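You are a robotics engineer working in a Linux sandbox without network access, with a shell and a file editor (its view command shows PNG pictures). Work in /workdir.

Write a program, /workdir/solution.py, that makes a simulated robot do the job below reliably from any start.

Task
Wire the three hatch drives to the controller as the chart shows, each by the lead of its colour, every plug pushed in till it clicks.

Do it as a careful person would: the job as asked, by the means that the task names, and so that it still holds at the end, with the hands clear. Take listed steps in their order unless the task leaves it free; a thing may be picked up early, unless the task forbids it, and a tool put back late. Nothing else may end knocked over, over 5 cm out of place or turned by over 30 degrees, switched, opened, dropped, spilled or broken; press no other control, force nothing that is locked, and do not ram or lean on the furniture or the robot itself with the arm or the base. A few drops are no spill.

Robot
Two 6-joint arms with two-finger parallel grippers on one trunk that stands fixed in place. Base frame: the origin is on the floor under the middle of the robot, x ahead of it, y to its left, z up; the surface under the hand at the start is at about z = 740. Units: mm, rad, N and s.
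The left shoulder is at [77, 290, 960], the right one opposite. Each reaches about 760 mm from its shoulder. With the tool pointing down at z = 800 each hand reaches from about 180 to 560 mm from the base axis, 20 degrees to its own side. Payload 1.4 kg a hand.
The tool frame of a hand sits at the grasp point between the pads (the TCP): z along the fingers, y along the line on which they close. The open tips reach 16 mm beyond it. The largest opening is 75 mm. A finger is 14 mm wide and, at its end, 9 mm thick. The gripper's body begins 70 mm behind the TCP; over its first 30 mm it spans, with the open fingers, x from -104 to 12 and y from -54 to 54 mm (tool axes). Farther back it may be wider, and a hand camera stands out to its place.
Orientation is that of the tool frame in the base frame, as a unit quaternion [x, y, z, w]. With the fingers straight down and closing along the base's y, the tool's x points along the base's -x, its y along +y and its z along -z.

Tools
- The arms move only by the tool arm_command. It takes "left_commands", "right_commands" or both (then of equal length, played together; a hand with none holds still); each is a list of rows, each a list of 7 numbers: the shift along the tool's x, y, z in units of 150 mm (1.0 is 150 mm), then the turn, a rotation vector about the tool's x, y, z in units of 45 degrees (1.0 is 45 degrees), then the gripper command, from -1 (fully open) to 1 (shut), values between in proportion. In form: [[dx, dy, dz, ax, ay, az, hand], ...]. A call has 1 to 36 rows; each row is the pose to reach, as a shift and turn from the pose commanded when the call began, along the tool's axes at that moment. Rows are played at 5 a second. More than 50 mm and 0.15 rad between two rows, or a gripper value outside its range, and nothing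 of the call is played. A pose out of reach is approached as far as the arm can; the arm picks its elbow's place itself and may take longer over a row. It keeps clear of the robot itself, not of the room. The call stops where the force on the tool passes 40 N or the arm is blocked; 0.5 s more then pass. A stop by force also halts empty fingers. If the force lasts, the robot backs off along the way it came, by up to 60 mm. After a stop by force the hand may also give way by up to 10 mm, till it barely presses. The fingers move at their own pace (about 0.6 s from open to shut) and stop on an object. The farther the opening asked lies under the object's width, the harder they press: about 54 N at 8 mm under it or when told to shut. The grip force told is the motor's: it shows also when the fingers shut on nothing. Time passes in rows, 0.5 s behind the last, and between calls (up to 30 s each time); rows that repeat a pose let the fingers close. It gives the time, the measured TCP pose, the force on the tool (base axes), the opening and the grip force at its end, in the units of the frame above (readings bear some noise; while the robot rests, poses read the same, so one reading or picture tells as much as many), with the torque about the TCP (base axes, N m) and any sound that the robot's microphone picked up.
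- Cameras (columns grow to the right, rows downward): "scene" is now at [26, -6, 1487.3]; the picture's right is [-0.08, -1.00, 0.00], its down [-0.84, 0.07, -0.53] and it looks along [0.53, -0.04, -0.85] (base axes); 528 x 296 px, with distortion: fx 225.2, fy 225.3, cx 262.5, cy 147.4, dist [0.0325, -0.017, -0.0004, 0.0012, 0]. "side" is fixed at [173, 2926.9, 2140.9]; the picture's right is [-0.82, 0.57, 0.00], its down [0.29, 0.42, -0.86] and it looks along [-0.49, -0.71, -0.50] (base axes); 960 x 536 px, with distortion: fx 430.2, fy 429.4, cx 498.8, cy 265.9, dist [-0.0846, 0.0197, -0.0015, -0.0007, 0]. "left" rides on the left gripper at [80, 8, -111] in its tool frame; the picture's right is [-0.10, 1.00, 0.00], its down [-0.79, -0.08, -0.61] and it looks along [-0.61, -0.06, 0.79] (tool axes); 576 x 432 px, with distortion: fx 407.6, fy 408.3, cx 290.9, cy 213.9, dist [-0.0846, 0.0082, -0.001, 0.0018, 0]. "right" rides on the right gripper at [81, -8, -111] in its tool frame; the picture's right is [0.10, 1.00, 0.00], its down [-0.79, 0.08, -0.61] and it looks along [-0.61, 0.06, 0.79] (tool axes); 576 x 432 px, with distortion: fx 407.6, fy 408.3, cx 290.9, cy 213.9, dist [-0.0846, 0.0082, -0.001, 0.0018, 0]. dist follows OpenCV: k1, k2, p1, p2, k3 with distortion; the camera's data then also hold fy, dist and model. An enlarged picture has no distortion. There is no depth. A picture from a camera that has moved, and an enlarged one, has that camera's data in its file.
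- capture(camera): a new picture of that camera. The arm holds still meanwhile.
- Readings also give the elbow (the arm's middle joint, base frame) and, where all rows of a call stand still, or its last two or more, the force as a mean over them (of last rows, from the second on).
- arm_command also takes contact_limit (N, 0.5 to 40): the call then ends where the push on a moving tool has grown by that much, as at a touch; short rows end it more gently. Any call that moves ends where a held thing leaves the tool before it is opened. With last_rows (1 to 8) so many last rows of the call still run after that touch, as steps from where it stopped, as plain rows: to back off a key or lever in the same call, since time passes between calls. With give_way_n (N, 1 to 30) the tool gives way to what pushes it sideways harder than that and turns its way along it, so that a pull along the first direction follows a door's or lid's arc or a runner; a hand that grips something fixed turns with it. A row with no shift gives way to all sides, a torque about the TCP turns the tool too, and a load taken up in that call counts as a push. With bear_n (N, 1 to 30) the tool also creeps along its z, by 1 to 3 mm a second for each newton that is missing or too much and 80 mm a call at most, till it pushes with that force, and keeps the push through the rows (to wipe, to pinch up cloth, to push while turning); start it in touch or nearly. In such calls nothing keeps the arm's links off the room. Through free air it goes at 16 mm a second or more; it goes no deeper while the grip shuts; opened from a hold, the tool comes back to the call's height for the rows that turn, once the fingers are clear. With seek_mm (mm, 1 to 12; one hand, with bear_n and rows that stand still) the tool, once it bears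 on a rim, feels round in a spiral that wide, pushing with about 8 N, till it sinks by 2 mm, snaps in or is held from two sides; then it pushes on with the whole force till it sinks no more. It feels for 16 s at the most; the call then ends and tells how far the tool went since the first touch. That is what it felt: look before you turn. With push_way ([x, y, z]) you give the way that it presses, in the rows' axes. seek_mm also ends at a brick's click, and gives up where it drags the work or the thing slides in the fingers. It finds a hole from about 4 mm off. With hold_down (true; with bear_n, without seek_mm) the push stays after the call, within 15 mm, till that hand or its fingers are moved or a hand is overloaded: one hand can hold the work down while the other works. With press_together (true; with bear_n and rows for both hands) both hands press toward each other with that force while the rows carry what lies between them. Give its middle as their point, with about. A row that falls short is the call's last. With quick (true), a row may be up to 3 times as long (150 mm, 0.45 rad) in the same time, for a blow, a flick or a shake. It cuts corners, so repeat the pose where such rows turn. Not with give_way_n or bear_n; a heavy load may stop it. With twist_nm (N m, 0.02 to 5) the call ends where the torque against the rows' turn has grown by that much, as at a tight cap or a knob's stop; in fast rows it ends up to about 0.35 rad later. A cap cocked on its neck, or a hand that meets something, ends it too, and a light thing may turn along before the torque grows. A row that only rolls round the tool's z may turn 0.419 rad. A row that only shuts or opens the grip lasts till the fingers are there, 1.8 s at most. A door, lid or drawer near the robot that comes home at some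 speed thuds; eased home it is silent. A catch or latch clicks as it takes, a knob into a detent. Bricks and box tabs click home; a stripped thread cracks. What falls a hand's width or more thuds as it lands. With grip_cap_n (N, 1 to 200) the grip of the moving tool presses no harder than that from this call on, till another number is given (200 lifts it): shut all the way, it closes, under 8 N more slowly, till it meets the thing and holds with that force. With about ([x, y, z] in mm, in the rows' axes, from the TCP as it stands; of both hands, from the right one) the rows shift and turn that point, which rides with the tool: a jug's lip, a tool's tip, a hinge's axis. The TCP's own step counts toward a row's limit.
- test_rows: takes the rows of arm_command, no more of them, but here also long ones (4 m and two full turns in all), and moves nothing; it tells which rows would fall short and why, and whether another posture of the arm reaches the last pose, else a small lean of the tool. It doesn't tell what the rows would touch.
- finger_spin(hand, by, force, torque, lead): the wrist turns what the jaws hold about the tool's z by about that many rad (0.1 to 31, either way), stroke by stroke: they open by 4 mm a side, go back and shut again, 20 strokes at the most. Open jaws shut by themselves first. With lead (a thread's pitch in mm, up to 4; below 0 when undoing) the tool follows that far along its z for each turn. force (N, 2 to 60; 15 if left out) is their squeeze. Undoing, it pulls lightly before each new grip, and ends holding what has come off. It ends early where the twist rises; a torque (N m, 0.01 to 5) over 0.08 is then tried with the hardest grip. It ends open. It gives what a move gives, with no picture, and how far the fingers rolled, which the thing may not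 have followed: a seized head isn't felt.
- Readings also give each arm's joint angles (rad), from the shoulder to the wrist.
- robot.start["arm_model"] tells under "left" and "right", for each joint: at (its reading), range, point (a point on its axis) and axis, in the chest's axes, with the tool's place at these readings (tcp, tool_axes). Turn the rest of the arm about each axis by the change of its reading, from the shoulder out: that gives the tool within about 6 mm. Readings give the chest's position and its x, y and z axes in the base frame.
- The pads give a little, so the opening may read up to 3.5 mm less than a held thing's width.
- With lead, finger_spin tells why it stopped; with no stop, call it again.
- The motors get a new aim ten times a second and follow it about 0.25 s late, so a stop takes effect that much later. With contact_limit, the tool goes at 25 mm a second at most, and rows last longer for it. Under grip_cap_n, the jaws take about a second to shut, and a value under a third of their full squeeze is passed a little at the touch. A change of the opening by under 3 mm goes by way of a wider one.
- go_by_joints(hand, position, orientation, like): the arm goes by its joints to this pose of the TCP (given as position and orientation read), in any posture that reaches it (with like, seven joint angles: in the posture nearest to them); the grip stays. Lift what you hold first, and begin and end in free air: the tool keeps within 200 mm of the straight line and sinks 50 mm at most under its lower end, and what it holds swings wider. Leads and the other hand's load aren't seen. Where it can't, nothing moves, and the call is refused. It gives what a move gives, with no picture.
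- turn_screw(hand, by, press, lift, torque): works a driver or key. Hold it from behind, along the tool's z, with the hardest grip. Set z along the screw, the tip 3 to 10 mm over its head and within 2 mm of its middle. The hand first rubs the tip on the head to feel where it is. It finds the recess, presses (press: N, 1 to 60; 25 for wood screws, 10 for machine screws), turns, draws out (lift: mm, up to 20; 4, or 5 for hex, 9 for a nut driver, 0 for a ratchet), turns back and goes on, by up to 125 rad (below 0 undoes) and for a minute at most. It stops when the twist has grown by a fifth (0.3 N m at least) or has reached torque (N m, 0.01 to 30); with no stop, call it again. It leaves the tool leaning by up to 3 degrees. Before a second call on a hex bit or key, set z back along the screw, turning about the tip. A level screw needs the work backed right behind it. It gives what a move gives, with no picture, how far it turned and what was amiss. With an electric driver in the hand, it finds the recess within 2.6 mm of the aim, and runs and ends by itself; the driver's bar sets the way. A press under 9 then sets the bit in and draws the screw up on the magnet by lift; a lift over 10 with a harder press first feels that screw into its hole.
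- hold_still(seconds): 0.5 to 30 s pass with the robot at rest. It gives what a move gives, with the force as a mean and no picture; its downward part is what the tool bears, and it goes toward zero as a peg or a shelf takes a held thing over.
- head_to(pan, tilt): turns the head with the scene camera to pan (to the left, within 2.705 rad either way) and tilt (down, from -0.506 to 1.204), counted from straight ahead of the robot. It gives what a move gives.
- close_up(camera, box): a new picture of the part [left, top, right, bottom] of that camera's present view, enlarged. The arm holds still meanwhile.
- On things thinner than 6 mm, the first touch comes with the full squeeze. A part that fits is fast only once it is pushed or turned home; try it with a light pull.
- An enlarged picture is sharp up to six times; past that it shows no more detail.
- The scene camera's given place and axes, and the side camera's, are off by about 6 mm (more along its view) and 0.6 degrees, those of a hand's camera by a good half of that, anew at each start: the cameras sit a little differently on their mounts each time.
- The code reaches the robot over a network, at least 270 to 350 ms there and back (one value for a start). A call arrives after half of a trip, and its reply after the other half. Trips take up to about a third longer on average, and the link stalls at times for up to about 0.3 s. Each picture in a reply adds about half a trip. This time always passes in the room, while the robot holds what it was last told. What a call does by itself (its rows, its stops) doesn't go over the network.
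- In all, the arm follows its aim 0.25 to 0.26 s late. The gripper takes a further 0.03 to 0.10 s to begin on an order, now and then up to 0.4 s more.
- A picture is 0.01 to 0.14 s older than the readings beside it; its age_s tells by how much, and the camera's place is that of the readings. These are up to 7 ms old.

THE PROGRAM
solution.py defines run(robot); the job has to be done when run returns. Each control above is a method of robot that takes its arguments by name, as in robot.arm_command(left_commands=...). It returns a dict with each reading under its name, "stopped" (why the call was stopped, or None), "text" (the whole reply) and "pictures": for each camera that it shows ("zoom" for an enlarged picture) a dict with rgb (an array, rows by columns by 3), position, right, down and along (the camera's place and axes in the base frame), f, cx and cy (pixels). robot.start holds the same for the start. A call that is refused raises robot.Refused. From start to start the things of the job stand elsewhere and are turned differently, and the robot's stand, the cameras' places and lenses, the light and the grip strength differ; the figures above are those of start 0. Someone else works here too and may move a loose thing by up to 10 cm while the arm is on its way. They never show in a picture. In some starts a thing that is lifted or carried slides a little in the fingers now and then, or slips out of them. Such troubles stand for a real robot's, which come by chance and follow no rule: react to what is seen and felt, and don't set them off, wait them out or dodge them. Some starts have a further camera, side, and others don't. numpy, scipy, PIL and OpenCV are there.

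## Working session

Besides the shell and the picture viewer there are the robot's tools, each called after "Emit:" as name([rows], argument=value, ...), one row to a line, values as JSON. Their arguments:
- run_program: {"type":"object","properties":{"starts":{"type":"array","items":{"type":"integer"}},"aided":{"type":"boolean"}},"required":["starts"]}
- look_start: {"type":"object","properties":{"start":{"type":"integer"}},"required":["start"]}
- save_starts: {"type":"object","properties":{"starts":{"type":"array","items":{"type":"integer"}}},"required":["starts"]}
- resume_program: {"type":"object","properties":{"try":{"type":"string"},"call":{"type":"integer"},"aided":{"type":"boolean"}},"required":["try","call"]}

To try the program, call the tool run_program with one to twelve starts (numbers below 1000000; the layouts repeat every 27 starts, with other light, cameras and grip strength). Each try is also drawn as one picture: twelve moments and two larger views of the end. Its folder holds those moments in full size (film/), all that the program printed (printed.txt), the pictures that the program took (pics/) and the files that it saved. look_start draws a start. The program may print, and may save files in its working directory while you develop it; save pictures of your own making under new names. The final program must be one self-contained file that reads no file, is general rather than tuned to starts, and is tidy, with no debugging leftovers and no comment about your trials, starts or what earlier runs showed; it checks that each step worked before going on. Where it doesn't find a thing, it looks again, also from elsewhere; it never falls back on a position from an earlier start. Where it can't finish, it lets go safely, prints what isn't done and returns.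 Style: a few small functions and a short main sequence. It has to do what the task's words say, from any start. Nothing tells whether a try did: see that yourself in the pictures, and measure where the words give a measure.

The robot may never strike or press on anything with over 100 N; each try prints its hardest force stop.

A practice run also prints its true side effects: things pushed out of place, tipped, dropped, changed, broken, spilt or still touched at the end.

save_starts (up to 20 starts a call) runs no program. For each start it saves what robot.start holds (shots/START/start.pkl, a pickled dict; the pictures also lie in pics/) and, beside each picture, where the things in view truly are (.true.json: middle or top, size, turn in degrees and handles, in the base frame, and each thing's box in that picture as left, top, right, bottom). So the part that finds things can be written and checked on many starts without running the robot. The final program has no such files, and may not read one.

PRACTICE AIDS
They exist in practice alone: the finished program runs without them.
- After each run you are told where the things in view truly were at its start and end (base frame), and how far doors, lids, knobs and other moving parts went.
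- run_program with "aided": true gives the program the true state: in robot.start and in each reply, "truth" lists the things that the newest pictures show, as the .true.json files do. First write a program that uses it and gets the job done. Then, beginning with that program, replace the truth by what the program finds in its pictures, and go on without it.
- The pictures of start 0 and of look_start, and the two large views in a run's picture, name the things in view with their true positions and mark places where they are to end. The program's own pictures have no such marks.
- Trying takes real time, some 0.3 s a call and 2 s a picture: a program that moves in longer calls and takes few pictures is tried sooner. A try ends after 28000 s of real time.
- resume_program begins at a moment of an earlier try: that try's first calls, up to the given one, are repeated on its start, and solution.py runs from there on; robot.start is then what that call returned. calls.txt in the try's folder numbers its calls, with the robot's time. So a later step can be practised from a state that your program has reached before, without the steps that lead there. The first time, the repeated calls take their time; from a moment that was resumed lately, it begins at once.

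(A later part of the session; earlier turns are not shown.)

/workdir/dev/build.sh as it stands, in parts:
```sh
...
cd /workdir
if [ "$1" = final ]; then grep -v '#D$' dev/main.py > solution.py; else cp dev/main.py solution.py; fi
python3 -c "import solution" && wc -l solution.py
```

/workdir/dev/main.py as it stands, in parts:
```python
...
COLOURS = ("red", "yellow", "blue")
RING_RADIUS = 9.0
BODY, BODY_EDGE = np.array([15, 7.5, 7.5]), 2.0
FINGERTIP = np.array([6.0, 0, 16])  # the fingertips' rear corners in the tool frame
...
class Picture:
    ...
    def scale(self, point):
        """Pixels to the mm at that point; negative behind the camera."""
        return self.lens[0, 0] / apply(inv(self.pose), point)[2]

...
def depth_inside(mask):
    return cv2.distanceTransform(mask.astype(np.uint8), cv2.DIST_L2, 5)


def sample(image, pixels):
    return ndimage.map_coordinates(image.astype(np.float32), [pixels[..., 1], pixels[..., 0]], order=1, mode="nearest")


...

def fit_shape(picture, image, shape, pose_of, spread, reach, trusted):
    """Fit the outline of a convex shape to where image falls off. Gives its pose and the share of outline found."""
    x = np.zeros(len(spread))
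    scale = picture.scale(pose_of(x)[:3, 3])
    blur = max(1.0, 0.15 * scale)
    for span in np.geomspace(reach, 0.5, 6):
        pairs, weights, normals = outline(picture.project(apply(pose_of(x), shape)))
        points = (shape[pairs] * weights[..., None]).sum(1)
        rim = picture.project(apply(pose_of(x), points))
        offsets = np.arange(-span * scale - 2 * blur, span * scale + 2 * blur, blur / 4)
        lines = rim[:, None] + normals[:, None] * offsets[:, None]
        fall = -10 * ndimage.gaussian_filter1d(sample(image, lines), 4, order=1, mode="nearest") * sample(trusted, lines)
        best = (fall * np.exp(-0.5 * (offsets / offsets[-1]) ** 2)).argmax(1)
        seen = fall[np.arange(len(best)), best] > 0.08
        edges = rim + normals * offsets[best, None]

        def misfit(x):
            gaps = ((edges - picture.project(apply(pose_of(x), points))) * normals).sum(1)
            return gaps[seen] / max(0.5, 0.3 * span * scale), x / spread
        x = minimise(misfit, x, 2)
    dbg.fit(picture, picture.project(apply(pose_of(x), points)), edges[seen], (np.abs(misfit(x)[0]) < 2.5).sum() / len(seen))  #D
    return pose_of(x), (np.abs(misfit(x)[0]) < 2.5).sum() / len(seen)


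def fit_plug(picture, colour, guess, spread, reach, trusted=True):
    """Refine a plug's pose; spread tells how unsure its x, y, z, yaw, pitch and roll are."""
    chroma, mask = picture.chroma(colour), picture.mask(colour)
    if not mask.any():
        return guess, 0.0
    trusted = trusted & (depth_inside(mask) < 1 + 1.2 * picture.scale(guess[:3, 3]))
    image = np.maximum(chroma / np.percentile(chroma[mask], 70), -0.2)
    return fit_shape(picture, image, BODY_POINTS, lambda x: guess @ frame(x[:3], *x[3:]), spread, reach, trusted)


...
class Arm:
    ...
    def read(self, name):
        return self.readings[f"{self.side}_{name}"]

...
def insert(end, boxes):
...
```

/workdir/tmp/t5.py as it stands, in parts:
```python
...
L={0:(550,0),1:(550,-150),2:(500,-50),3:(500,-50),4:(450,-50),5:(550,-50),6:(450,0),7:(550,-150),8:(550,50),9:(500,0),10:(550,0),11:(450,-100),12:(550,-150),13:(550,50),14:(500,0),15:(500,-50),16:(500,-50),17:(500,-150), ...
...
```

Emit:
run_program(starts=[0,1,4,6,8,10,12,14,18,19,21,23], aided=true)

```text
start 0: the program ran to its end; ended at 902 s after 432 calls; force stops 0; side effects: hatch lead blue a is still touched; picture: runs/020_start0/film.png
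truly, at the start (base frame, mm): red lead middle [342.0, -54.0, 743.0]; red plug middle [362.0, 249.0, 747.0], turned 169.0 degrees; red plug middle [316.0, -357.0, 747.0], turned -157.0 degrees; yellow lead middle [458.0, 101.0, 744.0]; yellow plug middle [377.0, 387.0, 747.0], turned 36.0 degrees; yellow plug middle [517.0, -192.0, 748.0], turned -86.0 degrees; blue lead middle [473.0, 86.0, 744.0]; blue plug middle [435.0, 380.0, 747.0], turned -47.0 degrees; blue plug middle [469.0, -198.0, 747.0], turned -85.0 degrees
truly, at the end (base frame, mm): red lead middle [338.0, -54.0, 743.0]; red plug middle [362.0, 250.0, 747.0], turned 72.0 degrees; red plug middle [316.0, -357.0, 747.0], turned 14.0 degrees; yellow lead middle [364.0, 44.0, 745.0]; yellow plug middle [400.0, 332.0, 747.0], turned 151.0 degrees; yellow plug middle [425.0, -174.0, 747.0], turned -65.0 degrees; blue lead middle [394.0, 15.0, 753.0]; blue plug middle [508.0, 91.0, 782.0], turned 90.0 degrees; blue plug middle [444.0, -213.0, 751.0], turned 122.0 degrees
yellow plug for controller C: the plug needs a new grip
yellow plug for controller C: the plug did not click
yellow plug for controller C: the plug did not click
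yellow plug for controller C: the plug needs a new grip
yellow plug for controller C: the plug needs a new grip
blue plug for controller A: the plug needs a new grip
blue plug for controller A: the plug did not click
blue plug for controller A: the plug needs a new grip
blue plug for controller A: the plug needs a new grip
blue plug for controller A: the plug needs a new grip
ABORT

start 1: the program ran to its end; ended at 901 s after 416 calls; force stops 0; side effects: hatch lead blue a is still touched; picture: runs/020_start1/film.png
truly, at the start (base frame, mm): red lead middle [463.0, -164.0, 744.0]; red plug middle [522.0, 133.0, 747.0], turned 144.0 degrees; red plug middle [427.0, -464.0, 747.0], turned 132.0 degrees; yellow lead middle [374.0, -51.0, 743.0]; yellow plug middle [413.0, 251.0, 747.0], turned -53.0 degrees; yellow plug middle [341.0, -353.0, 747.0], turned 122.0 degrees; blue lead middle [473.0, -144.0, 743.0]; blue plug middle [456.0, 159.0, 747.0], turned -17.0 degrees; blue plug middle [490.0, -445.0, 747.0], turned -109.0 degrees
truly, at the end (base frame, mm): red lead middle [277.0, -73.0, 730.0]; red plug middle [417.0, 117.0, 747.0], turned -84.0 degrees; red plug middle [390.0, -283.0, 747.0], turned -105.0 degrees; yellow lead middle [368.0, -50.0, 743.0]; yellow plug middle [413.0, 251.0, 747.0], turned 64.0 degrees; yellow plug middle [341.0, -351.0, 747.0], turned 101.0 degrees; blue lead middle [362.0, -156.0, 771.0]; blue plug middle [489.0, -81.0, 843.0], turned 63.0 degrees
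red plug for drive 1: the plug needs a new grip
red plug for drive 1: the plug did not click
red plug for drive 1: the plug did not click
red plug for drive 1: the plug did not click
red plug for drive 1: the plug did not click
blue plug for controller A: the plug needs a new grip
blue plug for controller A: the plug did not click
ABORT

start 4: the program ran to its end; ended at 904 s after 429 calls; force stops 0; side effects: hatch lead red a is still touched; picture: runs/020_start4/film.png
truly, at the start (base frame, mm): red lead middle [283.0, -90.0, 743.0]; red plug middle [336.0, 209.0, 747.0], turned 162.0 degrees; red plug middle [225.0, -388.0, 747.0], turned -163.0 degrees; yellow lead middle [354.0, -112.0, 743.0]; yellow plug middle [412.0, 185.0, 747.0], turned -164.0 degrees; yellow plug middle [292.0, -406.0, 747.0], turned -122.0 degrees; blue lead middle [383.0, 21.0, 744.0]; blue plug middle [380.0, 316.0, 747.0], turned -76.0 degrees; blue plug middle [360.0, -257.0, 747.0], turned -60.0 degrees; wiring chart middle [709.0, -329.0, 873.0], turned -88.0 degrees
truly, at the end (base frame, mm): red lead middle [224.0, 113.0, 766.0]; red plug middle [392.0, 307.0, 844.0], turned 165.0 degrees; red plug middle [204.0, -168.0, 747.0], turned 144.0 degrees; yellow lead middle [349.0, -98.0, 744.0]; yellow plug middle [341.0, 201.0, 747.0], turned 152.0 degrees; yellow plug middle [295.0, -393.0, 747.0], turned -50.0 degrees; blue lead middle [386.0, 92.0, 751.0]; blue plug middle [411.0, 339.0, 748.0], turned -58.0 degrees; blue plug middle [432.0, -149.0, 782.0], turned -171.0 degrees; wiring chart middle [709.0, -329.0, 873.0], turned -88.0 degrees
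yellow plug for drive 2: the plug needs a new grip
yellow plug for drive 2: the plug lies out of reach
blue plug for drive 3: the plug did not click
blue plug for drive 3: the fingers did not close on the plug alone
blue plug for drive 3: the fingers did not close on the plug alone
blue plug for drive 3: the fingers did not close on the plug alone
blue plug for drive 3: the fingers did not close on the plug alone
blue plug for controller A: the plug did not click
blue plug for controller A: the plug did not click
red plug for drive 1: the fingers did not get down beside the plug
red plug for drive 1: the fingers did not get down beside the plug
red plug for drive 1: the plug did not click
ABORT

start 6: the program ran to its end; ended at 903 s after 426 calls; force stops 0; side effects: hatch lead blue a is still touched; picture: runs/020_start6/film.png
truly, at the start (base frame, mm): red lead middle [317.0, 53.0, 743.0]; red plug middle [330.0, -249.0, 747.0], turned 102.0 degrees; yellow lead middle [296.0, 156.0, 743.0]; yellow plug middle [285.0, -147.0, 747.0], turned -133.0 degrees; blue lead middle [370.0, 23.0, 743.0]; blue plug middle [348.0, 326.0, 747.0], turned -58.0 degrees; blue plug middle [386.0, -280.0, 747.0], turned -120.0 degrees
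truly, at the end (base frame, mm): red lead middle [317.0, 52.0, 743.0]; red plug middle [332.0, -252.0, 747.0], turned 88.0 degrees; yellow lead middle [296.0, 156.0, 743.0]; yellow plug middle [313.0, 459.0, 747.0], turned -57.0 degrees; yellow plug middle [285.0, -147.0, 747.0], turned 93.0 degrees; blue lead middle [243.0, -38.0, 750.0]; blue plug middle [425.0, 91.0, 782.0], turned 135.0 degrees; blue plug middle [303.0, -276.0, 747.0], turned 176.0 degrees; wiring chart middle [718.0, -224.0, 873.0], turned -102.0 degrees
blue plug for controller A: the plug did not click
blue plug for controller A: the plug needs a new grip
blue plug for controller A: the plug needs a new grip
blue plug for controller A: the plug needs a new grip
blue plug for controller A: the plug needs a new grip
blue plug for drive 3: the plug did not click
blue plug for drive 3: the plug did not click
blue plug for drive 3: the plug did not click
blue plug for drive 3: the plug did not click
ABORT

start 8: the program ran to its end; ended at 901 s after 431 calls; force stops 0; side effects: hatch lead red b is still touched; picture: runs/020_start8/film.png
truly, at the start (base frame, mm): red lead middle [404.0, 166.0, 744.0]; red plug middle [409.0, -134.0, 747.0], turned -177.0 degrees; yellow lead middle [383.0, 34.0, 744.0]; yellow plug middle [392.0, 333.0, 747.0], turned -169.0 degrees; yellow plug middle [386.0, -261.0, 747.0], turned -76.0 degrees; blue lead middle [501.0, 145.0, 743.0]; blue plug middle [495.0, 449.0, 747.0], turned -61.0 degrees; blue plug middle [501.0, -159.0, 747.0], turned -123.0 degrees
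truly, at the end (base frame, mm): red lead middle [416.0, 125.0, 750.0]; red plug middle [402.0, 426.0, 747.0], turned 57.0 degrees; red plug middle [526.0, -116.0, 782.0], turned 90.0 degrees; yellow lead middle [385.0, 39.0, 743.0]; yellow plug middle [391.0, 342.0, 747.0], turned 125.0 degrees; blue lead middle [377.0, 42.0, 755.0]; blue plug middle [532.0, 140.0, 781.0], turned -3.0 degrees; blue plug middle [534.0, -50.0, 782.0], turned -164.0 degrees; wiring chart middle [834.0, -176.0, 873.0], turned -93.0 degrees
blue plug for controller A: the plug did not click
blue plug for drive 3: the plug did not click
blue plug for drive 3: the plug needs a new grip
blue plug for drive 3: the plug needs a new grip
red plug for controller B: the plug did not click
red plug for controller B: the plug did not click
ABORT

start 10: the program ran to its end; ended at 901 s after 427 calls; force stops 0; side effects: none; picture: runs/020_start10/film.png
truly, at the start (base frame, mm): red lead middle [428.0, -4.0, 743.0]; red plug middle [414.0, 299.0, 747.0], turned 158.0 degrees; red plug middle [436.0, -308.0, 747.0], turned -166.0 degrees; yellow lead middle [382.0, 153.0, 744.0]; yellow plug middle [354.0, -147.0, 747.0], turned 118.0 degrees; blue lead middle [377.0, 25.0, 743.0]; blue plug middle [370.0, 328.0, 747.0], turned 64.0 degrees; blue plug middle [379.0, -278.0, 747.0], turned 78.0 degrees
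truly, at the end (base frame, mm): red lead middle [374.0, 7.0, 748.0]; red plug middle [415.0, 276.0, 747.0], turned 50.0 degrees; yellow lead middle [328.0, 125.0, 749.0]; yellow plug middle [533.0, 235.0, 782.0], turned -36.0 degrees; blue lead middle [368.0, -2.0, 745.0]; blue plug middle [446.0, -281.0, 750.0], turned -137.0 degrees; wiring chart middle [852.0, -273.0, 873.0], turned -92.0 degrees
red plug for controller B: the plug did not click
yellow plug for drive 2: the plug did not click
yellow plug for drive 2: the plug did not click
yellow plug for drive 2: the plug did not click
blue plug for controller A: the plug did not click
ABORT

start 12: the program ran to its end; ended at 901 s after 453 calls; force stops 0; side effects: hatch lead blue a is still touched; picture: runs/020_start12/film.png
truly, at the start (base frame, mm): red lead middle [454.0, 10.0, 744.0]; red plug middle [512.0, 292.0, 747.0], turned -118.0 degrees; red plug middle [388.0, -276.0, 748.0], turned -105.0 degrees; yellow lead middle [360.0, -207.0, 743.0]; yellow plug middle [365.0, 96.0, 747.0], turned -142.0 degrees; yellow plug middle [390.0, -505.0, 747.0], turned -72.0 degrees; blue lead middle [421.0, -167.0, 743.0]; blue plug middle [476.0, 128.0, 747.0], turned 21.0 degrees; blue plug middle [356.0, -461.0, 748.0], turned -104.0 degrees
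truly, at the end (base frame, mm): red lead middle [393.0, 16.0, 748.0]; red plug middle [533.0, 230.0, 781.0], turned -20.0 degrees; red plug middle [390.0, -278.0, 747.0], turned 151.0 degrees; yellow lead middle [353.0, -206.0, 743.0]; yellow plug middle [362.0, 96.0, 747.0], turned 45.0 degrees; yellow plug middle [390.0, -505.0, 747.0], turned 156.0 degrees; blue lead middle [392.0, -198.0, 752.0]; blue plug middle [524.0, -58.0, 784.0], turned -113.0 degrees; blue plug middle [364.0, -463.0, 747.0], turned -25.0 degrees; wiring chart middle [807.0, -407.0, 873.0], turned -93.0 degrees
red plug for drive 1: the plug needs a new grip
red plug for drive 1: the plug did not click
red plug for drive 1: the plug did not click
red plug for drive 1: the plug did not click
blue plug for drive 3: the plug needs a new grip
blue plug for drive 3: the plug did not click
blue plug for drive 3: the plug did not click
ABORT

start 14: the program ran to its end; ended at 904 s after 446 calls; force stops 0; side effects: none; picture: runs/020_start14/film.png
truly, at the start (base frame, mm): red lead middle [349.0, -32.0, 744.0]; red plug middle [419.0, 256.0, 747.0], turned 26.0 degrees; red plug middle [306.0, -325.0, 747.0], turned -119.0 degrees; yellow lead middle [360.0, 60.0, 743.0]; yellow plug middle [363.0, 357.0, 747.0], turned 24.0 degrees; yellow plug middle [362.0, -242.0, 747.0], turned 102.0 degrees; blue lead middle [465.0, 110.0, 743.0]; blue plug middle [447.0, 413.0, 747.0], turned -59.0 degrees; blue plug middle [477.0, -194.0, 747.0], turned -121.0 degrees
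truly, at the end (base frame, mm): red lead middle [224.0, 94.0, 724.0]; red plug middle [397.0, 268.0, 748.0], turned -146.0 degrees; red plug middle [286.0, -125.0, 748.0], turned -45.0 degrees; yellow lead middle [360.0, 60.0, 743.0]; yellow plug middle [362.0, 359.0, 747.0], turned -56.0 degrees; yellow plug middle [362.0, -242.0, 747.0], turned 83.0 degrees; blue lead middle [403.0, 9.0, 758.0]; blue plug middle [482.0, 91.0, 783.0], turned -147.0 degrees; blue plug middle [483.0, -100.0, 782.0], turned -169.0 degrees
blue plug for controller A: the plug needs a new grip
blue plug for controller A: the plug did not click
blue plug for drive 3: the plug did not click
red plug for drive 1: the plug did not click
red plug for drive 1: the plug did not click
red plug for drive 1: the plug did not click
ABORT

start 18: the program ran to its end; ended at 903 s after 431 calls; force stops 0; side effects: hatch lead yellow b is still touched; picture: runs/020_start18/film.png
truly, at the start (base frame, mm): red lead middle [386.0, 27.0, 744.0]; red plug middle [419.0, 327.0, 747.0], turned 7.0 degrees; red plug middle [378.0, -272.0, 747.0], turned -120.0 degrees; yellow lead middle [357.0, -122.0, 743.0]; yellow plug middle [327.0, 180.0, 747.0], turned 151.0 degrees; yellow plug middle [395.0, -424.0, 747.0], turned -101.0 degrees; blue lead middle [364.0, -47.0, 744.0]; blue plug middle [356.0, 250.0, 747.0], turned 109.0 degrees; blue plug middle [424.0, -341.0, 747.0], turned 53.0 degrees
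truly, at the end (base frame, mm): red lead middle [362.0, 48.0, 744.0]; red plug middle [451.0, 327.0, 747.0], turned -9.0 degrees; yellow lead middle [357.0, -130.0, 749.0]; yellow plug middle [513.0, -330.0, 783.0], turned -21.0 degrees; blue lead middle [378.0, -70.0, 744.0]; blue plug middle [451.0, -349.0, 751.0], turned -129.0 degrees; wiring chart middle [817.0, -355.0, 873.0], turned -101.0 degrees
blue plug for controller A: the plug needs a new grip
blue plug for controller A: the plug needs a new grip
blue plug for controller A: the plug was not where it had been seen
blue plug for controller A: the plug needs a new grip
blue plug for controller A: the plug was not where it had been seen
red plug for drive 1: the plug did not click
red plug for drive 1: the plug did not click
red plug for drive 1: the plug did not click
red plug for drive 1: the plug did not click
red plug for drive 1: the plug did not click
ABORT

start 19: the program ran to its end; ended at 908 s after 441 calls; force stops 0; side effects: none; picture: runs/020_start19/film.png
truly, at the start (base frame, mm): red lead middle [344.0, 28.0, 744.0]; red plug middle [356.0, 320.0, 747.0], turned -165.0 degrees; red plug middle [366.0, -265.0, 747.0], turned -114.0 degrees; yellow lead middle [245.0, 161.0, 743.0]; yellow plug middle [260.0, -142.0, 747.0], turned 131.0 degrees; blue lead middle [335.0, 144.0, 743.0]; blue plug middle [289.0, 441.0, 747.0], turned -71.0 degrees; blue plug middle [381.0, -153.0, 747.0], turned -71.0 degrees
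truly, at the end (base frame, mm): red lead middle [289.0, 23.0, 744.0]; red plug middle [350.0, 314.0, 747.0], turned -169.0 degrees; red plug middle [346.0, -259.0, 747.0], turned -148.0 degrees; yellow lead middle [239.0, 161.0, 743.0]; yellow plug middle [236.0, 465.0, 747.0], turned 77.0 degrees; yellow plug middle [258.0, -140.0, 747.0], turned 126.0 degrees; blue lead middle [301.0, 138.0, 749.0]; blue plug middle [294.0, 423.0, 747.0], turned -84.0 degrees; blue plug middle [432.0, -50.0, 782.0], turned 153.0 degrees
blue plug for controller A: the plug did not click
red plug for controller B: the plug did not click
red plug for controller B: the plug did not click
red plug for controller B: the plug did not click
red plug for controller B: the plug did not click
red plug for controller B: the plug did not click
ABORT

start 21: the program ran to its end; ended at 903 s after 435 calls; force stops 0; side effects: hatch lead red b is still touched; picture: runs/020_start21/film.png
truly, at the start (base frame, mm): red lead middle [361.0, 65.0, 743.0]; red plug middle [379.0, -239.0, 749.0], turned 8.0 degrees; yellow lead middle [296.0, -88.0, 743.0]; yellow plug middle [274.0, 215.0, 747.0], turned -42.0 degrees; yellow plug middle [324.0, -390.0, 747.0], turned 133.0 degrees; blue lead middle [348.0, -108.0, 743.0]; blue plug middle [315.0, 193.0, 747.0], turned -68.0 degrees; blue plug middle [376.0, -410.0, 747.0], turned -175.0 degrees
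truly, at the end (base frame, mm): red lead middle [342.0, 14.0, 750.0]; red plug middle [462.0, -213.0, 784.0], turned 48.0 degrees; blue lead middle [333.0, -111.0, 750.0]; blue plug middle [482.0, 40.0, 782.0], turned -10.0 degrees; wiring chart middle [757.0, -272.0, 873.0], turned -105.0 degrees
blue plug for drive 3: the plug needs a new grip
blue plug for drive 3: the plug did not click
blue plug for drive 3: the plug did not click
red plug for controller B: the plug did not click
red plug for controller B: the plug did not click
red plug for controller B: the plug did not click
ABORT

start 23: the program ran to its end; ended at 901 s after 413 calls; force stops 0; side effects: hatch lead yellow a is still touched; picture: runs/020_start23/film.png
truly, at the start (base frame, mm): red lead middle [413.0, 32.0, 743.0]; red plug middle [407.0, 336.0, 747.0], turned 119.0 degrees; red plug middle [413.0, -272.0, 747.0], turned -167.0 degrees; yellow lead middle [326.0, -39.0, 744.0]; yellow plug middle [331.0, 259.0, 747.0], turned -74.0 degrees; yellow plug middle [339.0, -340.0, 747.0], turned -179.0 degrees; blue lead middle [351.0, -25.0, 743.0]; blue plug middle [420.0, 268.0, 747.0], turned -91.0 degrees; blue plug middle [278.0, -319.0, 747.0], turned -147.0 degrees; wiring chart middle [713.0, -306.0, 873.0], turned -82.0 degrees
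truly, at the end (base frame, mm): red lead middle [376.0, -14.0, 749.0]; red plug middle [408.0, 288.0, 747.0], turned 69.0 degrees; red plug middle [432.0, -265.0, 781.0], turned 172.0 degrees; yellow lead middle [288.0, -56.0, 750.0]; yellow plug middle [409.0, 136.0, 782.0], turned 13.0 degrees; yellow plug middle [350.0, -324.0, 748.0], turned -46.0 degrees; blue lead middle [317.0, -13.0, 744.0]; blue plug middle [419.0, 266.0, 748.0], turned -112.0 degrees; blue plug middle [277.0, -306.0, 748.0], turned 85.0 degrees; wiring chart middle [713.0, -306.0, 873.0], turned -82.0 degrees
blue plug for drive 3: the plug lies out of reach
red plug for controller B: the plug needs a new grip
yellow plug for controller C: the plug did not click
yellow plug for controller C: the plug needs a new grip
yellow plug for controller C: the plug needs a new grip
yellow plug for controller C: the plug needs a new grip
yellow plug for controller C: the plug did not click
yellow plug for drive 2: the plug did not click
yellow plug for drive 2: the plug did not click
ABORT
```

```bash
cd /workdir; sed -n 4,75p runs/020_start19/trace.txt | cut -c1-170; ls runs/020_start19 runs/020_start19/pics | head -30
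```

```text
 37 blue controller A try 0 t 105.4
 39  found [ 376.  -152.2  746.9] -86.1 T[ 381 -153  747] 90
 42  hover (40, -4.5, 20, 0) [ 375.2 -155.1  744.5] -86.4 tilt [ 0.5 -1.1] 0.89 T[ 381 -153  747] 90
 43    mv 0 [-1.3 -0.  -0.4] [ 0.1 -0.1  0. ]
 44  down [-1.5 -0.2  3.3] T[ 381 -153  747] 90
 45  width 13.9
 48  hold tip [-6.1 -1.1 -2.5] pitch 39.7 0.58 tilt 0.3
 49  ring [440.8 -45.3 784.5] 1.00 rel [-50.3  20.3  54.6] T[393 -30 838] 91
 50    mv 0 [ 1.  -1.  -1.4] [-0.4  0.1 -0.1]
 51  hold tip [-6.5 -0.9 -2.6] pitch 39.5 0.50 tilt 0.1
 52  ring [441.7 -47.8 783.1] 0.43 rel [-46.5   1.2  -5. ] T[397 -50 778] 90
 53    mv 0 [ 0.7 -0.4  1.2] [ 0.  -0.1 -0.3]
 54    mv 1 [-0.7  0.2 -1.2] [0.1 0.2 0.3]
 55    mv 2 [1.3 0.2 0.7] [0.  0.  0.1]
 56  before [-29.7   0.2   0.7] T[413 -50 783] 90
 58  slid [-18.5   0.7  -0.4] T[424 -50 782] 89
 59  pressed [-15.4   1.9  -0.7] []
 60  pressed [-12.9   2.5  -0.6] []
 61    mv 0 [-1.5 -0.6 -0.2] [ 0.1 -0.  -0.2]
 62  hold tip [-7.1 -0.9 -2.2] pitch 39.5 0.53 tilt -0.0
 63  ring [442.4 -47.9 782.8] 0.50 rel [-48.6  -0.4  -5.3] T[395 -51 778] 90
 64    mv 0 [1.  1.  0.5] [-0.2 -0.1 -0.1]
 65    mv 1 [-2.1 -2.3 -2.4] [-0.2  0.3  0.2]
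 66    mv 2 [0.3 1.6 1.4] [0.1 0.  0.1]
 67  before [-30.7   1.6   1.4] T[413 -49 784] 90
 69  slid [-17.6   0.9  -0.9] T[425 -50 782] 89
 70  pressed [-14.8   2.7  -0.7] []
 71  pressed [-13.    2.6  -0.7] []
 72    mv 0 [1.9 0.5 1.4] [ 0.4 -0.4 -0.2]
 73  hold tip [-7.5 -1.  -2.1] pitch 39.2 0.53 tilt 0.6
 74  ring [443.7 -47.7 782.6] 0.34 rel [-45.9   0.4  -3.4] T[399 -50 780] 90
 75    mv 0 [-0.6  0.1 -1.3] [-0.4  0.   0.1]
 76    mv 1 [-0.2  1.2  0.6] [0.2 0.  0.3]
 77    mv 2 [-0.3 -1.2 -0.7] [ 0.   0.  -0.1]
 78  before [-31.3  -1.2  -2.2] T[413 -52 781] 89
 80  slid [-18.3   0.3  -1.1] T[426 -50 782] 89
 81  pressed [-13.3   1.4  -1.2] []
 82  pressed [-12.8   1.   -1.1] []
 83    mv 0 [1.6 0.8 1.4] [ 0.2 -0.3 -0.3]
 84  hold tip [-7.1 -1.  -2.2] pitch 39.4 0.56 tilt 0.2
 85  ring [443.9 -47.7 782.6] 0.33 rel [-46.    0.8  -3.4] T[399 -50 780] 90
 86    mv 0 [-0.1 -0.5 -1.2] [-0.   0.2  0.3]
 87    mv 1 [-1.2 -1.4 -0.6] [-0.4  0.   0. ]
 88    mv 2 [0.6 2.  0.9] [ 0.4 -0.1  0.1]
 89  before [-30.4   2.1   2.5] T[414 -48 785] 90
 91  slid [-20.5  -0.4  -1.8] T[424 -51 781] 88
 92  pressed [-16.2   1.5   0.1] []
 93  pressed [-14.3   2.2   0.1] []
 93 TROUBLE the plug did not click
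 94  put down [ 318.9 -152.2  747.5] -50.0
100 blue controller A try 1 t 228.9
102  found [ 315.7 -159.5  747.3] -53.7 T[ 321 -161  747] 90
105  hover (40, -4.5, 0, 0) [ 314.7 -159.9  745.9] -53.9 tilt [-0.7 -1.6] 0.91 T[ 321 -161  747] 90
106    mv 0 [-3.1 -0.8 -0.9] [-0.1  0.4 -0.1]
107    mv 1 [ 0.3 -2.1 -0.5] [-0.3  0.3 -0.3]
108    mv 2 [2.9 2.  1.5] [ 0.3 -0.5 -0. ]
109  down [2.2 2.  0.2] T[ 321 -161  747] 90
110  width 13.3
113  hold tip [-5.4 -0.6 -4.8] pitch 41.6 0.42 tilt -1.4
114  ring [440.5 -45.4 783.9] 1.00 rel [-52.1  16.5  59. ] T[391 -33 842] 89
115    mv 0 [-2.4 -0.6 -0.6] [-0.5  0.1 -0.1]
116  hold tip [-5.4 -0.3 -4.9] pitch 41.8 0.41 tilt -0.3
117  ring [440.7 -48.1 782.9] 0.40 rel [-49.6   1.8  -4.6] T[393 -49 778] 90
118    mv 0 [1.4 1.9 1.9] [ 0.3 -0.4  0.1]
119    mv 1 [-1.  -1.  -1.1] [0.3 0.1 0.1]
120    mv 2 [ 0.6 -0.3  0.1] [-0.1 -0.1  0.3]
121  before [-30.4  -0.3   0.2] T[412 -51 783] 91
123  slid [-18.   -0.1  -1.1] T[425 -50 782] 90
124  pressed [-14.4   1.   -1.2] []
125  pressed [-12.2   0.2  -0.8] []
126    mv 0 [0.6 1.2 0.9] [0.2 0.1 0. ]
127  hold tip [-5.6 -0.7 -4.9] pitch 41.6 0.41 tilt 0.1
runs/020_start19:
calls.txt
dbg0.jpg
dbg1.jpg
dbg2.jpg
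dbg3.jpg
dbg4.jpg
film
film.png
log.pkl
pics
printed.txt
solution.py
store.pkl
trace.txt

runs/020_start19/pics:
000_left.json
000_left.png
000_right.json
000_right.png
000_scene.json
000_scene.png
000_side.json
000_side.png
004_left.json
004_left.png
006_left.json
006_left.png
009_left.json
```

```bash
cd /workdir; cat > tmp/press.py <<'E'
import sys,re,glob,numpy as np
sys.path.insert(0,'tmp'); sys.path.insert(0,'dev')
from t5 import L
np.set_printoptions(precision=1,suppress=True,linewidth=220,sign=' ',floatmode='fixed')
Y={'drive 1':385,'drive 2':237.5,'drive 3':90,'controller A':-100,'controller B':-166,'controller C':-232}
def vec(t): return np.array(t.split(),float)
def presses(run):
  for f in sorted(glob.glob(f'runs/{run}_start*/trace.txt')):
    s=int(re.search(r'start(\d+)',f)[1]); face,y0=L[s%27]; cur=None
    for l in open(f):
        m=re.search(r'\d+ (red|yellow|blue) (drive \d|controller \w) try',l)
        if m: name=m[2]; col=m[1]; S=np.array([face-2,y0+Y[name],782])
        m=re.search(r'(\d+)  (before|slid) \[(.*?)\]( T\[(.*?)\] (\d+))?',l)
        if m:
            if m[2]=='before':
                if cur: yield cur
                cur=dict(s=s,name=name,col=col,call=int(m[1]),pressed=[])
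            cur[m[2]]=vec(m[3]); cur[m[2]+'T']=vec(m[5])-S if m[5] else np.zeros(3); cur[m[2]+'tilt']=m[6]
        m=re.search(r'pressed \[(.*?)\] (.*)',l)
        if m: cur['pressed'].append((vec(m[1])[0],'S' if 'snap' in m[2] else ''))
        if 'stopped' in l and cur: cur['stop']=1
    if cur: yield cur
if __name__=='__main__':
    for c in presses(sys.argv[1]):
        if len(sys.argv)>2 and not eval(sys.argv[2]): continue
        if 'slid' in c: print(c['s'],c['call'],c['col'][0],c['name'][-1],c['before'],c['beforeT'],c['beforetilt'],'slid',c['slid'][0],c['slidT'],c['slidtilt'],*['%.0f%s'%p for p in c['pressed']],'stop'*('stop' in c))
E
python3 tmp/press.py 020 "any(p[1] for p in c['pressed'])"; echo; python3 tmp/press.py 020 "not any(p[1] for p in c['pressed'])" | awk 'NR%6==0'; python3 tmp/press.py 020 | wc -l
```

```text
1 399 b A [-31.2   0.6   0.0] [-35.0   0.0   2.0] 89 slid -18.3 [-23.0   0.0   1.0] 88 -16 -12S 
10 119 r B [-31.2   0.3   0.3] [-36.0   1.0   2.0] 89 slid -18.5 [-24.0   1.0   0.0] 89 -15 -11S 
10 345 y 2 [-31.3  -0.1  -0.0] [-36.0  -2.5   2.0] 89 slid -18.7 [-23.0  -4.5  -1.0] 89 -14 -11S 
12 258 r 1 [-30.4  -0.5   0.2] [-35.0  -5.0   0.0] 92 slid -18.6 [-23.0  -5.0  -1.0] 92 -14 -12S 
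14 147 b A [-31.2  -1.8  -0.6] [-36.0  -3.0   1.0] 90 slid -17.6 [-23.0  -1.0   0.0] 90 -14 -11S 
14 252 b 3 [-30.2   0.6   0.7] [-36.0   2.0   2.0] 91 slid -17.9 [-24.0   3.0   2.0] 91 -17 -10S 
19 132 b A [-29.3   0.5   0.2] [-34.0  -1.0   1.0] 90 slid -19.1 [-24.0   0.0  -1.0] 89 -14 -12S 
21 200 b 3 [-31.9   0.3   0.2] [-39.0   1.0   1.0] 91 slid -15.4 [-23.0   0.0   2.0] 91 -13 -9S 
23 97 r B [-29.7   0.1  -1.3] [-33.0   1.0  -1.0] 91 slid -19.4 [-22.0   1.0   0.0] 91 -16 -13S 
4 313 b A [-31.2   0.4  -1.6] [-37.0   1.0   0.0] 89 slid -17.1 [-22.0   0.0  -1.0] 89 -13 -11S 
8 122 b A [-29.1   1.0   0.8] [-34.0   0.0   2.0] 90 slid -18.3 [-23.0   0.0   0.0] 90 -14 -10S 
8 261 b 3 [-31.6   0.9  -1.4] [-36.0   2.0  -1.0] 91 slid -18.2 [-23.0   0.0  -2.0] 91 -15 -12S 

0 144 y C [-30.5  -0.4   0.5] [-33.0   1.0   1.0] 91 slid -19.7 [-23.0   2.0   0.0] 90 -16 -14 
0 250 y C [-30.1  -0.8   0.1] [-43.0  -1.0   4.0] 87 slid -16.7 [-29.0   1.0   3.0] 86 -13 -14 
0 424 b 3 [-31.0   0.0  -0.1] [-39.0   1.0   2.0] 90 slid -15.5 [-23.0   2.0   2.0] 90 -12 -10 
1 139 r 1 [-30.8   0.5  -0.2] [-36.0  -4.0   1.0] 90 slid -18.5 [-23.0  -4.0   0.0] 90 -14 -14 
1 219 r 1 [-30.7   0.1   2.2] [-35.0  -5.0   3.0] 91 slid -20.6 [-25.0  -4.0  -3.0] 89 -16 -14 
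1 341 b A [-31.8  -0.6  -0.1] [-38.0  -1.0   2.0] 89 slid -17.7 [-23.0   0.0   1.0] 88 -14 -13 
10 77 r B [-31.6  -2.1  -3.1] [-35.0  -1.0  -2.0] 90 slid -19.6 [-23.0   2.0  -1.0] 90 -15 -15 
10 206 y 2 [-31.8  -0.0   0.1] [-38.0  -1.5   2.0] 89 slid -17.0 [-23.0  -1.5   1.0] 89 -14 -12 
10 291 y 2 [-31.5   0.4  -1.4] [-37.0  -2.5   0.0] 89 slid -18.1 [-23.0  -1.5   0.0] 89 -14 -14 
10 405 b A [-30.9   0.8   0.8] [-34.0   1.0   2.0] 90 slid -19.3 [-23.0  -1.0   0.0] 89 -15 -13 
12 146 r 1 [-28.8  -0.1   0.1] [-33.0  -5.0   1.0] 91 slid -18.8 [-23.0  -5.0   0.0] 91 -15 -13 
12 229 r 1 [-31.4   0.6   0.8] [-36.0  -4.0   1.0] 90 slid -18.7 [-23.0  -4.0   2.0] 90 -15 -15 
12 380 b 3 [-30.5   0.4   0.1] [-38.0   2.0   1.0] 90 slid -15.8 [-24.0   2.0   2.0] 90 -11 -11 
14 90 b A [-31.0  -0.8  -0.3] [-35.0  -1.0   1.0] 90 slid -18.5 [-23.0  -1.0   0.0] 90 -14 -14 
14 197 b 3 [-30.0  -0.5  -0.7] [-36.0   0.0   0.0] 91 slid -18.0 [-24.0   1.0   0.0] 91 -14 -14 
14 306 r 1 [-32.1   0.3   0.9] [-37.0  -3.0   2.0] 91 slid -17.8 [-23.0  -4.0   0.0] 90 -15 -14 
14 410 r 1 [-30.3  -1.8  -1.2] [-36.0  -4.0   0.0] 90 slid -17.9 [-24.0  -4.0   0.0] 90 -14 -14 
18 159 r 1 [-30.8   0.0   1.8] [-34.0  -4.0   3.0] 90 slid -20.1 [-23.0  -4.0  -2.0] 89 -16 -16 
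18 255 r 1 [-30.9  -0.3   0.8] [-37.0  -4.0   2.0] 90 slid -18.3 [-24.0  -5.0   0.0] 89 -15 -13 
18 337 r 1 [-32.3  -0.1   1.0] [-35.0  -5.0   2.0] 90 slid -19.1 [-23.0  -4.0   0.0] 89 -15 -14 
19 67 b A [-30.7   1.6   1.4] [-35.0   1.0   2.0] 90 slid -17.6 [-23.0   0.0   0.0] 89 -15 -13 
19 175 r B [-31.7  -0.3  -2.2] [-41.0   0.0   1.0] 88 slid -16.6 [-26.0   1.0   1.0] 88 -18 -10 
19 271 r B [-31.8  -0.1   1.1] [-36.0   0.0   2.0] 91 slid -18.9 [-24.0   0.0  -2.0] 89 -14 -12 
19 358 r B [-31.7   0.1  -1.6] [-37.0   0.0   0.0] 89 slid -17.1 [-23.0   1.0   0.0] 89 -13 -12 
21 76 b 3 [-30.5   0.0   0.2] [-38.0   1.0   1.0] 90 slid -16.1 [-24.0   0.0   1.0] 91 -14 -12 
21 161 b 3 [-30.2  -0.7  -0.6] [-36.0   0.0   0.0] 91 slid -17.4 [-23.0   1.0  -1.0] 91 -13 -13 
21 285 r B [-30.5   0.1   0.1] [-34.0   1.0   1.0] 90 slid -20.1 [-23.0   1.0  -2.0] 89 -15 -14 
21 367 r B [-31.3   0.1   0.3] [-35.0   2.0   2.0] 90 slid -18.9 [-23.0   1.0   0.0] 89 -15 -12 
23 86 r B [-30.5   0.4   1.7] [-34.0   1.0   2.0] 91 slid -20.1 [-24.0   0.0  -2.0] 90 -17 -16 
23 242 y C [-30.1   0.6   1.8] [-35.0   1.0   2.0] 91 slid -17.9 [-23.0   0.0   1.0] 90 -16 -16 
23 325 y 2 [-32.4  -0.1   1.7] [-38.0  -1.5   2.0] 90 slid -16.5 [-23.0  -2.5   2.0] 90 -14 -13 
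4 85 b 3 [-32.2   0.8  -1.5] [-37.0   2.0  -1.0] 90 slid -17.9 [-23.0   1.0   0.0] 89 -15 -15 
4 204 b A [-31.0   0.2   0.8] [-35.0   0.0   2.0] 89 slid -18.8 [-23.0   1.0   1.0] 88 -16 -16 
4 303 b A [-32.8   0.1  -0.1] [-38.0   0.0   1.0] 89 slid -17.8 [-23.0  -1.0   0.0] 89 -14 -13 
6 65 b A [-31.3  -0.6   0.1] [-39.0  -2.0   2.0] 88 slid -16.0 [-24.0  -2.0   2.0] 88 -16 -11 
6 212 b 3 [-31.5  -0.4   1.8] [-34.0   0.0   3.0] 90 slid -19.5 [-22.0   1.0   0.0] 89 -17 -16 
6 312 b 3 [-31.6   0.2  -0.6] [-36.0   0.0   1.0] 89 slid -18.5 [-23.0   1.0   0.0] 89 -15 -13 
6 394 b 3 [-30.6  -0.2   0.9] [-34.0   0.0   2.0] 90 slid -20.5 [-24.0   2.0  -2.0] 88 -15 -13 
8 162 b 3 [-30.7  -0.1  -0.0] [-34.0   0.0   1.0] 90 slid -17.9 [-22.0   1.0   0.0] 89 -16 -13 
8 307 r B [-32.5   0.1  -2.0] [-35.0   1.0  -1.0] 89 slid -19.4 [-22.0   1.0   1.0] 89 -15 -15 
8 408 r B [-29.5  -0.5   0.2] [-31.0   0.0   1.0] 91 slid -20.9 [-23.0   1.0   0.0] 90 -19 -19 
259
```

```bash
cd /workdir; cat > tmp/bias.py <<'E'
import sys,re,glob,numpy as np,collections
np.set_printoptions(precision=1,suppress=True,linewidth=220,sign=' ',floatmode='fixed')
def vec(t): return np.array(t.split(),float)
H=collections.defaultdict(list)
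for f in sorted(glob.glob(f'runs/{sys.argv[1]}_start*/trace.txt')):
    so={}; first=None
    for l in open(f):
        m=re.search(r'(left|right) sockets \[(.*?)\]',l)
        if m: so[m[1]]=vec(m[2]).reshape(3,3)
        m=re.search(r'\d+ (red|yellow|blue) (drive|controller) (\w) try',l)
        if m: col=m[1]; side='left' if m[2]=='drive' else 'right'; S=so[side]['123ABC'.index(m[3])%3]; first=0
        m=re.search(r'hover \((.*?)\) \[(.*?)\] \S+ tilt \[(.*?)\] (\S+)',l)
        if m and float(m[4])>.7: pitch=float(m[1].split(',')[0]); H['hover z',col,pitch>30].append(vec(m[2])[2]-747.5); H['hover share',col].append(float(m[4]))
        m=re.search(r'down \[(.*?)\]',l)
        if m: H['down',side].append(vec(m[1]))
        m=re.search(r'hold tip \[(.*?)\] pitch (\S+) (\S+)',l)
        if m and first==0: H['hold',col].append([*vec(m[1]),float(m[2])-pitch,float(m[3])*10])
        m=re.search(r'ring \[(.*?)\] (\S+) rel \[(.*?)\]',l)
        if m:
            if first==0 and float(m[2])>.6: R0=vec(m[1]); H['ring-survey',side].append(R0-S)
            if first==1: H['ring2-ring1',side].append(vec(m[1])-R0); H['share2',side].append(float(m[2])*10)
            first+=1
        m=re.search(r'mv (\d) \[(.*?)\]',l)
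        if m: H['mv',int(m[1])].append(vec(m[2]))
for k in sorted(H,key=str): print(k,len(H[k]),np.round(np.median(H[k],0),1),'sd',np.round(np.std(H[k],0),1))
E
python3 tmp/bias.py 020; grep -h TROUBLE runs/020_*/trace.txt | cut -d' ' -f2- | sed 's/^ *[0-9]* //' | sort | uniq -c
```

```text
('down', 'left') 95 [ 0.4  0.9  1.2] sd [ 207.3  147.0  367.5]
('down', 'right') 98 [ 0.5 -1.0  1.8] sd [ 201.6  137.2  371.6]
('hold', 'blue') 45 [-8.0 -0.4 -5.1  0.5  4.0] sd [ 7.0  0.8  2.1  2.3  0.6]
('hold', 'red') 32 [-6.6 -0.2 -5.0 -0.2  4.0] sd [ 2.1  0.5  0.8  0.8  0.4]
('hold', 'yellow') 17 [-8.2 -0.1 -5.0 -0.1  4.0] sd [ 6.7  0.8  2.3  1.9  0.6]
('hover share', 'blue') 48 0.9 sd 0.0
('hover share', 'red') 38 0.9 sd 0.0
('hover share', 'yellow') 19 0.9 sd 0.0
('hover z', 'blue', False) 5 -2.4 sd 2.2
('hover z', 'blue', True) 43 -0.6 sd 1.7
('hover z', 'red', False) 4 -3.0 sd 1.0
('hover z', 'red', True) 34 -1.3 sd 0.8
('hover z', 'yellow', False) 2 -3.4 sd 1.6
('hover z', 'yellow', True) 17 -0.6 sd 1.0
('mv', 0) 644 [-0.2  0.0 -0.2] sd [ 1.1  1.0  1.1]
('mv', 1) 265 [ 0.3  0.0  0.3] sd [ 1.1  0.8  1.2]
('mv', 2) 167 [ 0.0  0.0  0.0] sd [ 1.1  0.8  1.2]
('ring-survey', 'left') 40 [-3.4 -0.7  2.2] sd [ 1.7  1.5  1.0]
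('ring-survey', 'right') 38 [-3.2  0.9  1.6] sd [ 1.7  1.4  1.3]
('ring2-ring1', 'left') 41 [ 0.2  2.2 -1.0] sd [  0.3  73.1   0.7]
('ring2-ring1', 'right') 36 [ 0.2 -1.8 -0.8] sd [ 0.3  1.1  0.5]
('share2', 'left') 41 3.8 sd 0.8
('share2', 'right') 36 4.0 sd 0.7
      4 TROUBLE the fingers did not close on the plug alone
      2 TROUBLE the fingers did not get down beside the plug
     56 TROUBLE the plug did not click
      2 TROUBLE the plug lies out of reach
     27 TROUBLE the plug needs a new grip
      2 TROUBLE the plug was not where it had been seen
```

```bash
cd /workdir; grep -B4 'needs a new grip' runs/020_start{0,6,18,23,8}/trace.txt | grep -v '  mv' | cut -c10-150 | head -100
```

```text
start0/trace.txt- 42  hover (15, -1, 0, 8) [ 518.6 -196.1  742.5] -85.8 tilt [ 0.3 -1.3] 0.91 T[ 517 -192  748] 90
start0/trace.txt- 44  down [ 0.3 -0.4  1.6] T[ 517 -192  748] 90
start0/trace.txt- 45  width 13.7
start0/trace.txt: 46 TROUBLE the plug needs a new grip

start0/trace.txt-218  pressed [-16.    0.3  -1.9] []
start0/trace.txt-219  pressed [-15.8  -0.3  -2.3] []
start0/trace.txt-221  hold tip [-6.2 -0.  -3.2] pitch 33.0 0.43 tilt 3.6
start0/trace.txt:221 TROUBLE the plug needs a new grip

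start0/trace.txt-262  pressed [-13.    1.5   1.9] []
start0/trace.txt-263  pressed [-13.1   0.    3.2] []
start0/trace.txt-265  hold tip [-18.   -1.4  -1.8] pitch 37.7 0.39 tilt 1.1
start0/trace.txt:265 TROUBLE the plug needs a new grip

start0/trace.txt-281  down [-1.5 -0.6  1.9] T[ 469 -205  747] 90
start0/trace.txt-282  width 13.3
start0/trace.txt:283 TROUBLE the plug needs a new grip

start0/trace.txt-358  down [-0.6 -0.3  1.9] T[ 447 -227  750] 82
start0/trace.txt-359  width 13.7
start0/trace.txt-363  hold tip [-17.4  -1.4  -1.7] pitch 44.9 0.42 tilt -5.2
start0/trace.txt:363 TROUBLE the plug needs a new grip

start0/trace.txt-377  down [ 0.   0.  -0.1] T[ 442 -219  750] 81
start0/trace.txt-378  width 13.8
start0/trace.txt-382  hold tip [-23.   -1.4  -2.3] pitch 43.7 0.41 tilt -3.8
start0/trace.txt:382 TROUBLE the plug needs a new grip

start0/trace.txt-394  down [-1.   0.3  0.1] T[ 439 -209  750] 81
start0/trace.txt-395  width 13.6
start0/trace.txt-399  hold tip [-29.2  -1.7  -0.3] pitch 43.0 0.42 tilt -2.8
start0/trace.txt:399 TROUBLE the plug needs a new grip

start6/trace.txt-104  down [-0.8  0.6  0.1] T[ 360 -279  750] 80
start6/trace.txt-105  width 13.9
start6/trace.txt-108  hold tip [-17.3  -1.6  -3.7] pitch 46.7 0.49 tilt -7.0
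start6/trace.txt:108 TROUBLE the plug needs a new grip

start6/trace.txt-120  down [-0.3  0.2  0.3] T[ 358 -275  750] 80
start6/trace.txt-121  width 13.4
start6/trace.txt-124  hold tip [-18.5  -1.9  -2.9] pitch 45.7 0.41 tilt -5.9
start6/trace.txt:124 TROUBLE the plug needs a new grip

start6/trace.txt-136  down [0.2 0.2 0.3] T[ 339 -289  751] 78
start6/trace.txt-137  width 13.8
start6/trace.txt-140  hold tip [-18.5  -1.6  -3.2] pitch 47.3 0.48 tilt -7.3
start6/trace.txt:140 TROUBLE the plug needs a new grip

start6/trace.txt-152  down [-1.4 -0.4 -0.8] T[ 343 -290  751] 77
start6/trace.txt-153  width 13.3
start6/trace.txt-156  hold tip [-27.7  -2.2  -1.3] pitch 45.5 0.38 tilt -5.8
start6/trace.txt:156 TROUBLE the plug needs a new grip

start18/trace.txt- 48  hold tip [-13.7  -0.8  -3.4] pitch 37.8 0.38 tilt 2.9
start18/trace.txt- 49  ring [ 545.6 -197.9  783.3] 1.00 rel [-45.9  17.1  64. ] T[ 494 -183  849] 90
start18/trace.txt- 51  hold tip [-16.7  -1.2  -2.2] pitch 36.3 0.38 tilt 0.9
start18/trace.txt: 51 TROUBLE the plug needs a new grip

start18/trace.txt- 68  width 13.7
start18/trace.txt- 71  hold tip [-14.8  -0.2   0.9] pitch 40.6 0.54 tilt -0.6
start18/trace.txt- 72  ring [ 544.9 -197.7  783.3] 0.54 rel [-46.3  21.   53.7] T[ 499 -179  837] 90
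start18/trace.txt- 74  hold tip [-18.4  -1.2   2.4] pitch 39.3 0.61 tilt 1.3
start18/trace.txt: 74 TROUBLE the plug needs a new grip

start18/trace.txt- 97  down [-0.5  0.4  0.4] T[ 447 -340  750] 90
start18/trace.txt- 98  width 13.3
start18/trace.txt-101  hold tip [-19.2  -0.4   2.9] pitch 39.4 0.54 tilt 0.8
start18/trace.txt:101 TROUBLE the plug needs a new grip

start23/trace.txt- 46  hover (0, -1, 0, 8) [ 410.5 -276.8  744.9] -89.9 tilt [ 0.1 -0.9] 0.90 T[ 413 -272  747] 90
start23/trace.txt- 48  down [-1.3  0.4  0. ] T[ 413 -272  747] 90
start23/trace.txt- 49  width 13.6
start23/trace.txt: 50 TROUBLE the plug needs a new grip

start23/trace.txt-172  down [-3.2  0.5 -0.2] T[ 349 -344  749] 85
start23/trace.txt-173  width 13.5
start23/trace.txt-176  hold tip [-27.2  -1.9   1.8] pitch 38.9 0.44 tilt 0.8
start23/trace.txt:176 TROUBLE the plug needs a new grip

start23/trace.txt-188  down [-0.7  0.  -0.5] T[ 337 -336  749] 84
start23/trace.txt-189  width 13.7
start23/trace.txt-192  hold tip [-23.8  -1.7   0.2] pitch 40.5 0.44 tilt -0.4
start23/trace.txt:192 TROUBLE the plug needs a new grip

start23/trace.txt-204  down [-0.1  0.3 -0.6] T[ 339 -327  749] 84
start23/trace.txt-205  width 13.8
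start23/trace.txt-208  hold tip [-22.4  -1.7  -0.2] pitch 40.1 0.43 tilt -0.1
start23/trace.txt:208 TROUBLE the plug needs a new grip

start8/trace.txt-203  down [-0.8 -1.3 -1.6] T[450 412 750] 82
start8/trace.txt-204  width 13.6
start8/trace.txt-207  hold tip [-26.8   1.9  -0.7] pitch 40.5 0.41 tilt -0.1
start8/trace.txt:207 TROUBLE the plug needs a new grip

start8/trace.txt-219  down [ 0.1 -1.  -0.2] T[439 399 750] 81
start8/trace.txt-220  width 13.5
start8/trace.txt-223  hold tip [-25.6   1.7  -0.3] pitch 42.6 0.41 tilt -2.1
start8/trace.txt:223 TROUBLE the plug needs a new grip
```

View /workdir/runs/020_start18/dbg0.jpg

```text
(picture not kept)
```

```bash
cd /workdir; cat runs/020_start18/pics/04[89]*.json | head -40 | tr -d ' \n' | cut -c1-600; echo; ls runs/020_start18/pics | sed -n 40,60p | tr '\n' ' '; sed -n 46,52p runs/020_start18/calls.txt | cut -c1-150; python3 - <<'E'
s=open('dev/main.py').read()
def rep(a,b,n=1):
    global s
    assert s.count(a)>=1,a
    s=s.replace(a,b,n)
def between(a,b,new):
    global s
    i=s.index(a); j=s.index(b,i); s=s[:i]+new+s[j:]
rep("RING_RADIUS = 9.0","RING_RADIUS = 9.18")
rep("np.array([15, 7.5, 7.5]), 2.0","np.array([14.9, 7.42, 7.42]), 2.0")
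rep('def fit_shape(picture, image, shape, pose_of, spread, reach, trusted):','def fit_shape(picture, image, shape, pose_of, spread, reach, trusted, free):')
rep('''        seen = fall[np.arange(len(best)), best] > 0.08
''','''        seen = (fall[np.arange(len(best)), best] > 0.08) & (sample(free, rim + 1.5 * scale * normals) > 0.5)
''')
rep('def fit_plug(picture, colour, guess, spread, reach, trusted=True):','def fit_plug(picture, colour, guess, spread, reach):')
rep("trusted = trusted & (depth_inside(mask) < 1 + 1.2 * picture.scale(guess[:3, 3]))","trusted = depth_inside(mask) < 1 + 1.2 * picture.scale(guess[:3, 3])")
open('dev/main.py','w').write(s)
E
```

```text
046_right.png 050_zoom.json 050_zoom.png 052_right.json 052_right.png 056_zoom.json 056_zoom.png 064_zoom.json 064_zoom.png 065_zoom.json 065_zoom.png 067_zoom.json 067_zoom.png 079_right.json 079_right.png 081_right.json 081_right.png 085_zoom.json 085_zoom.png 092_zoom.json 092_zoom.png 46 121.3 s arm_command
47 127.2 s arm_command
48 127.5 s close_up
49 128.2 s close_up
50 131.3 s arm_command
51 131.6 s close_up
52 133.8 s arm_commandcat: 'runs/020_start18/pics/04[89]*.json': No such file or directory
```

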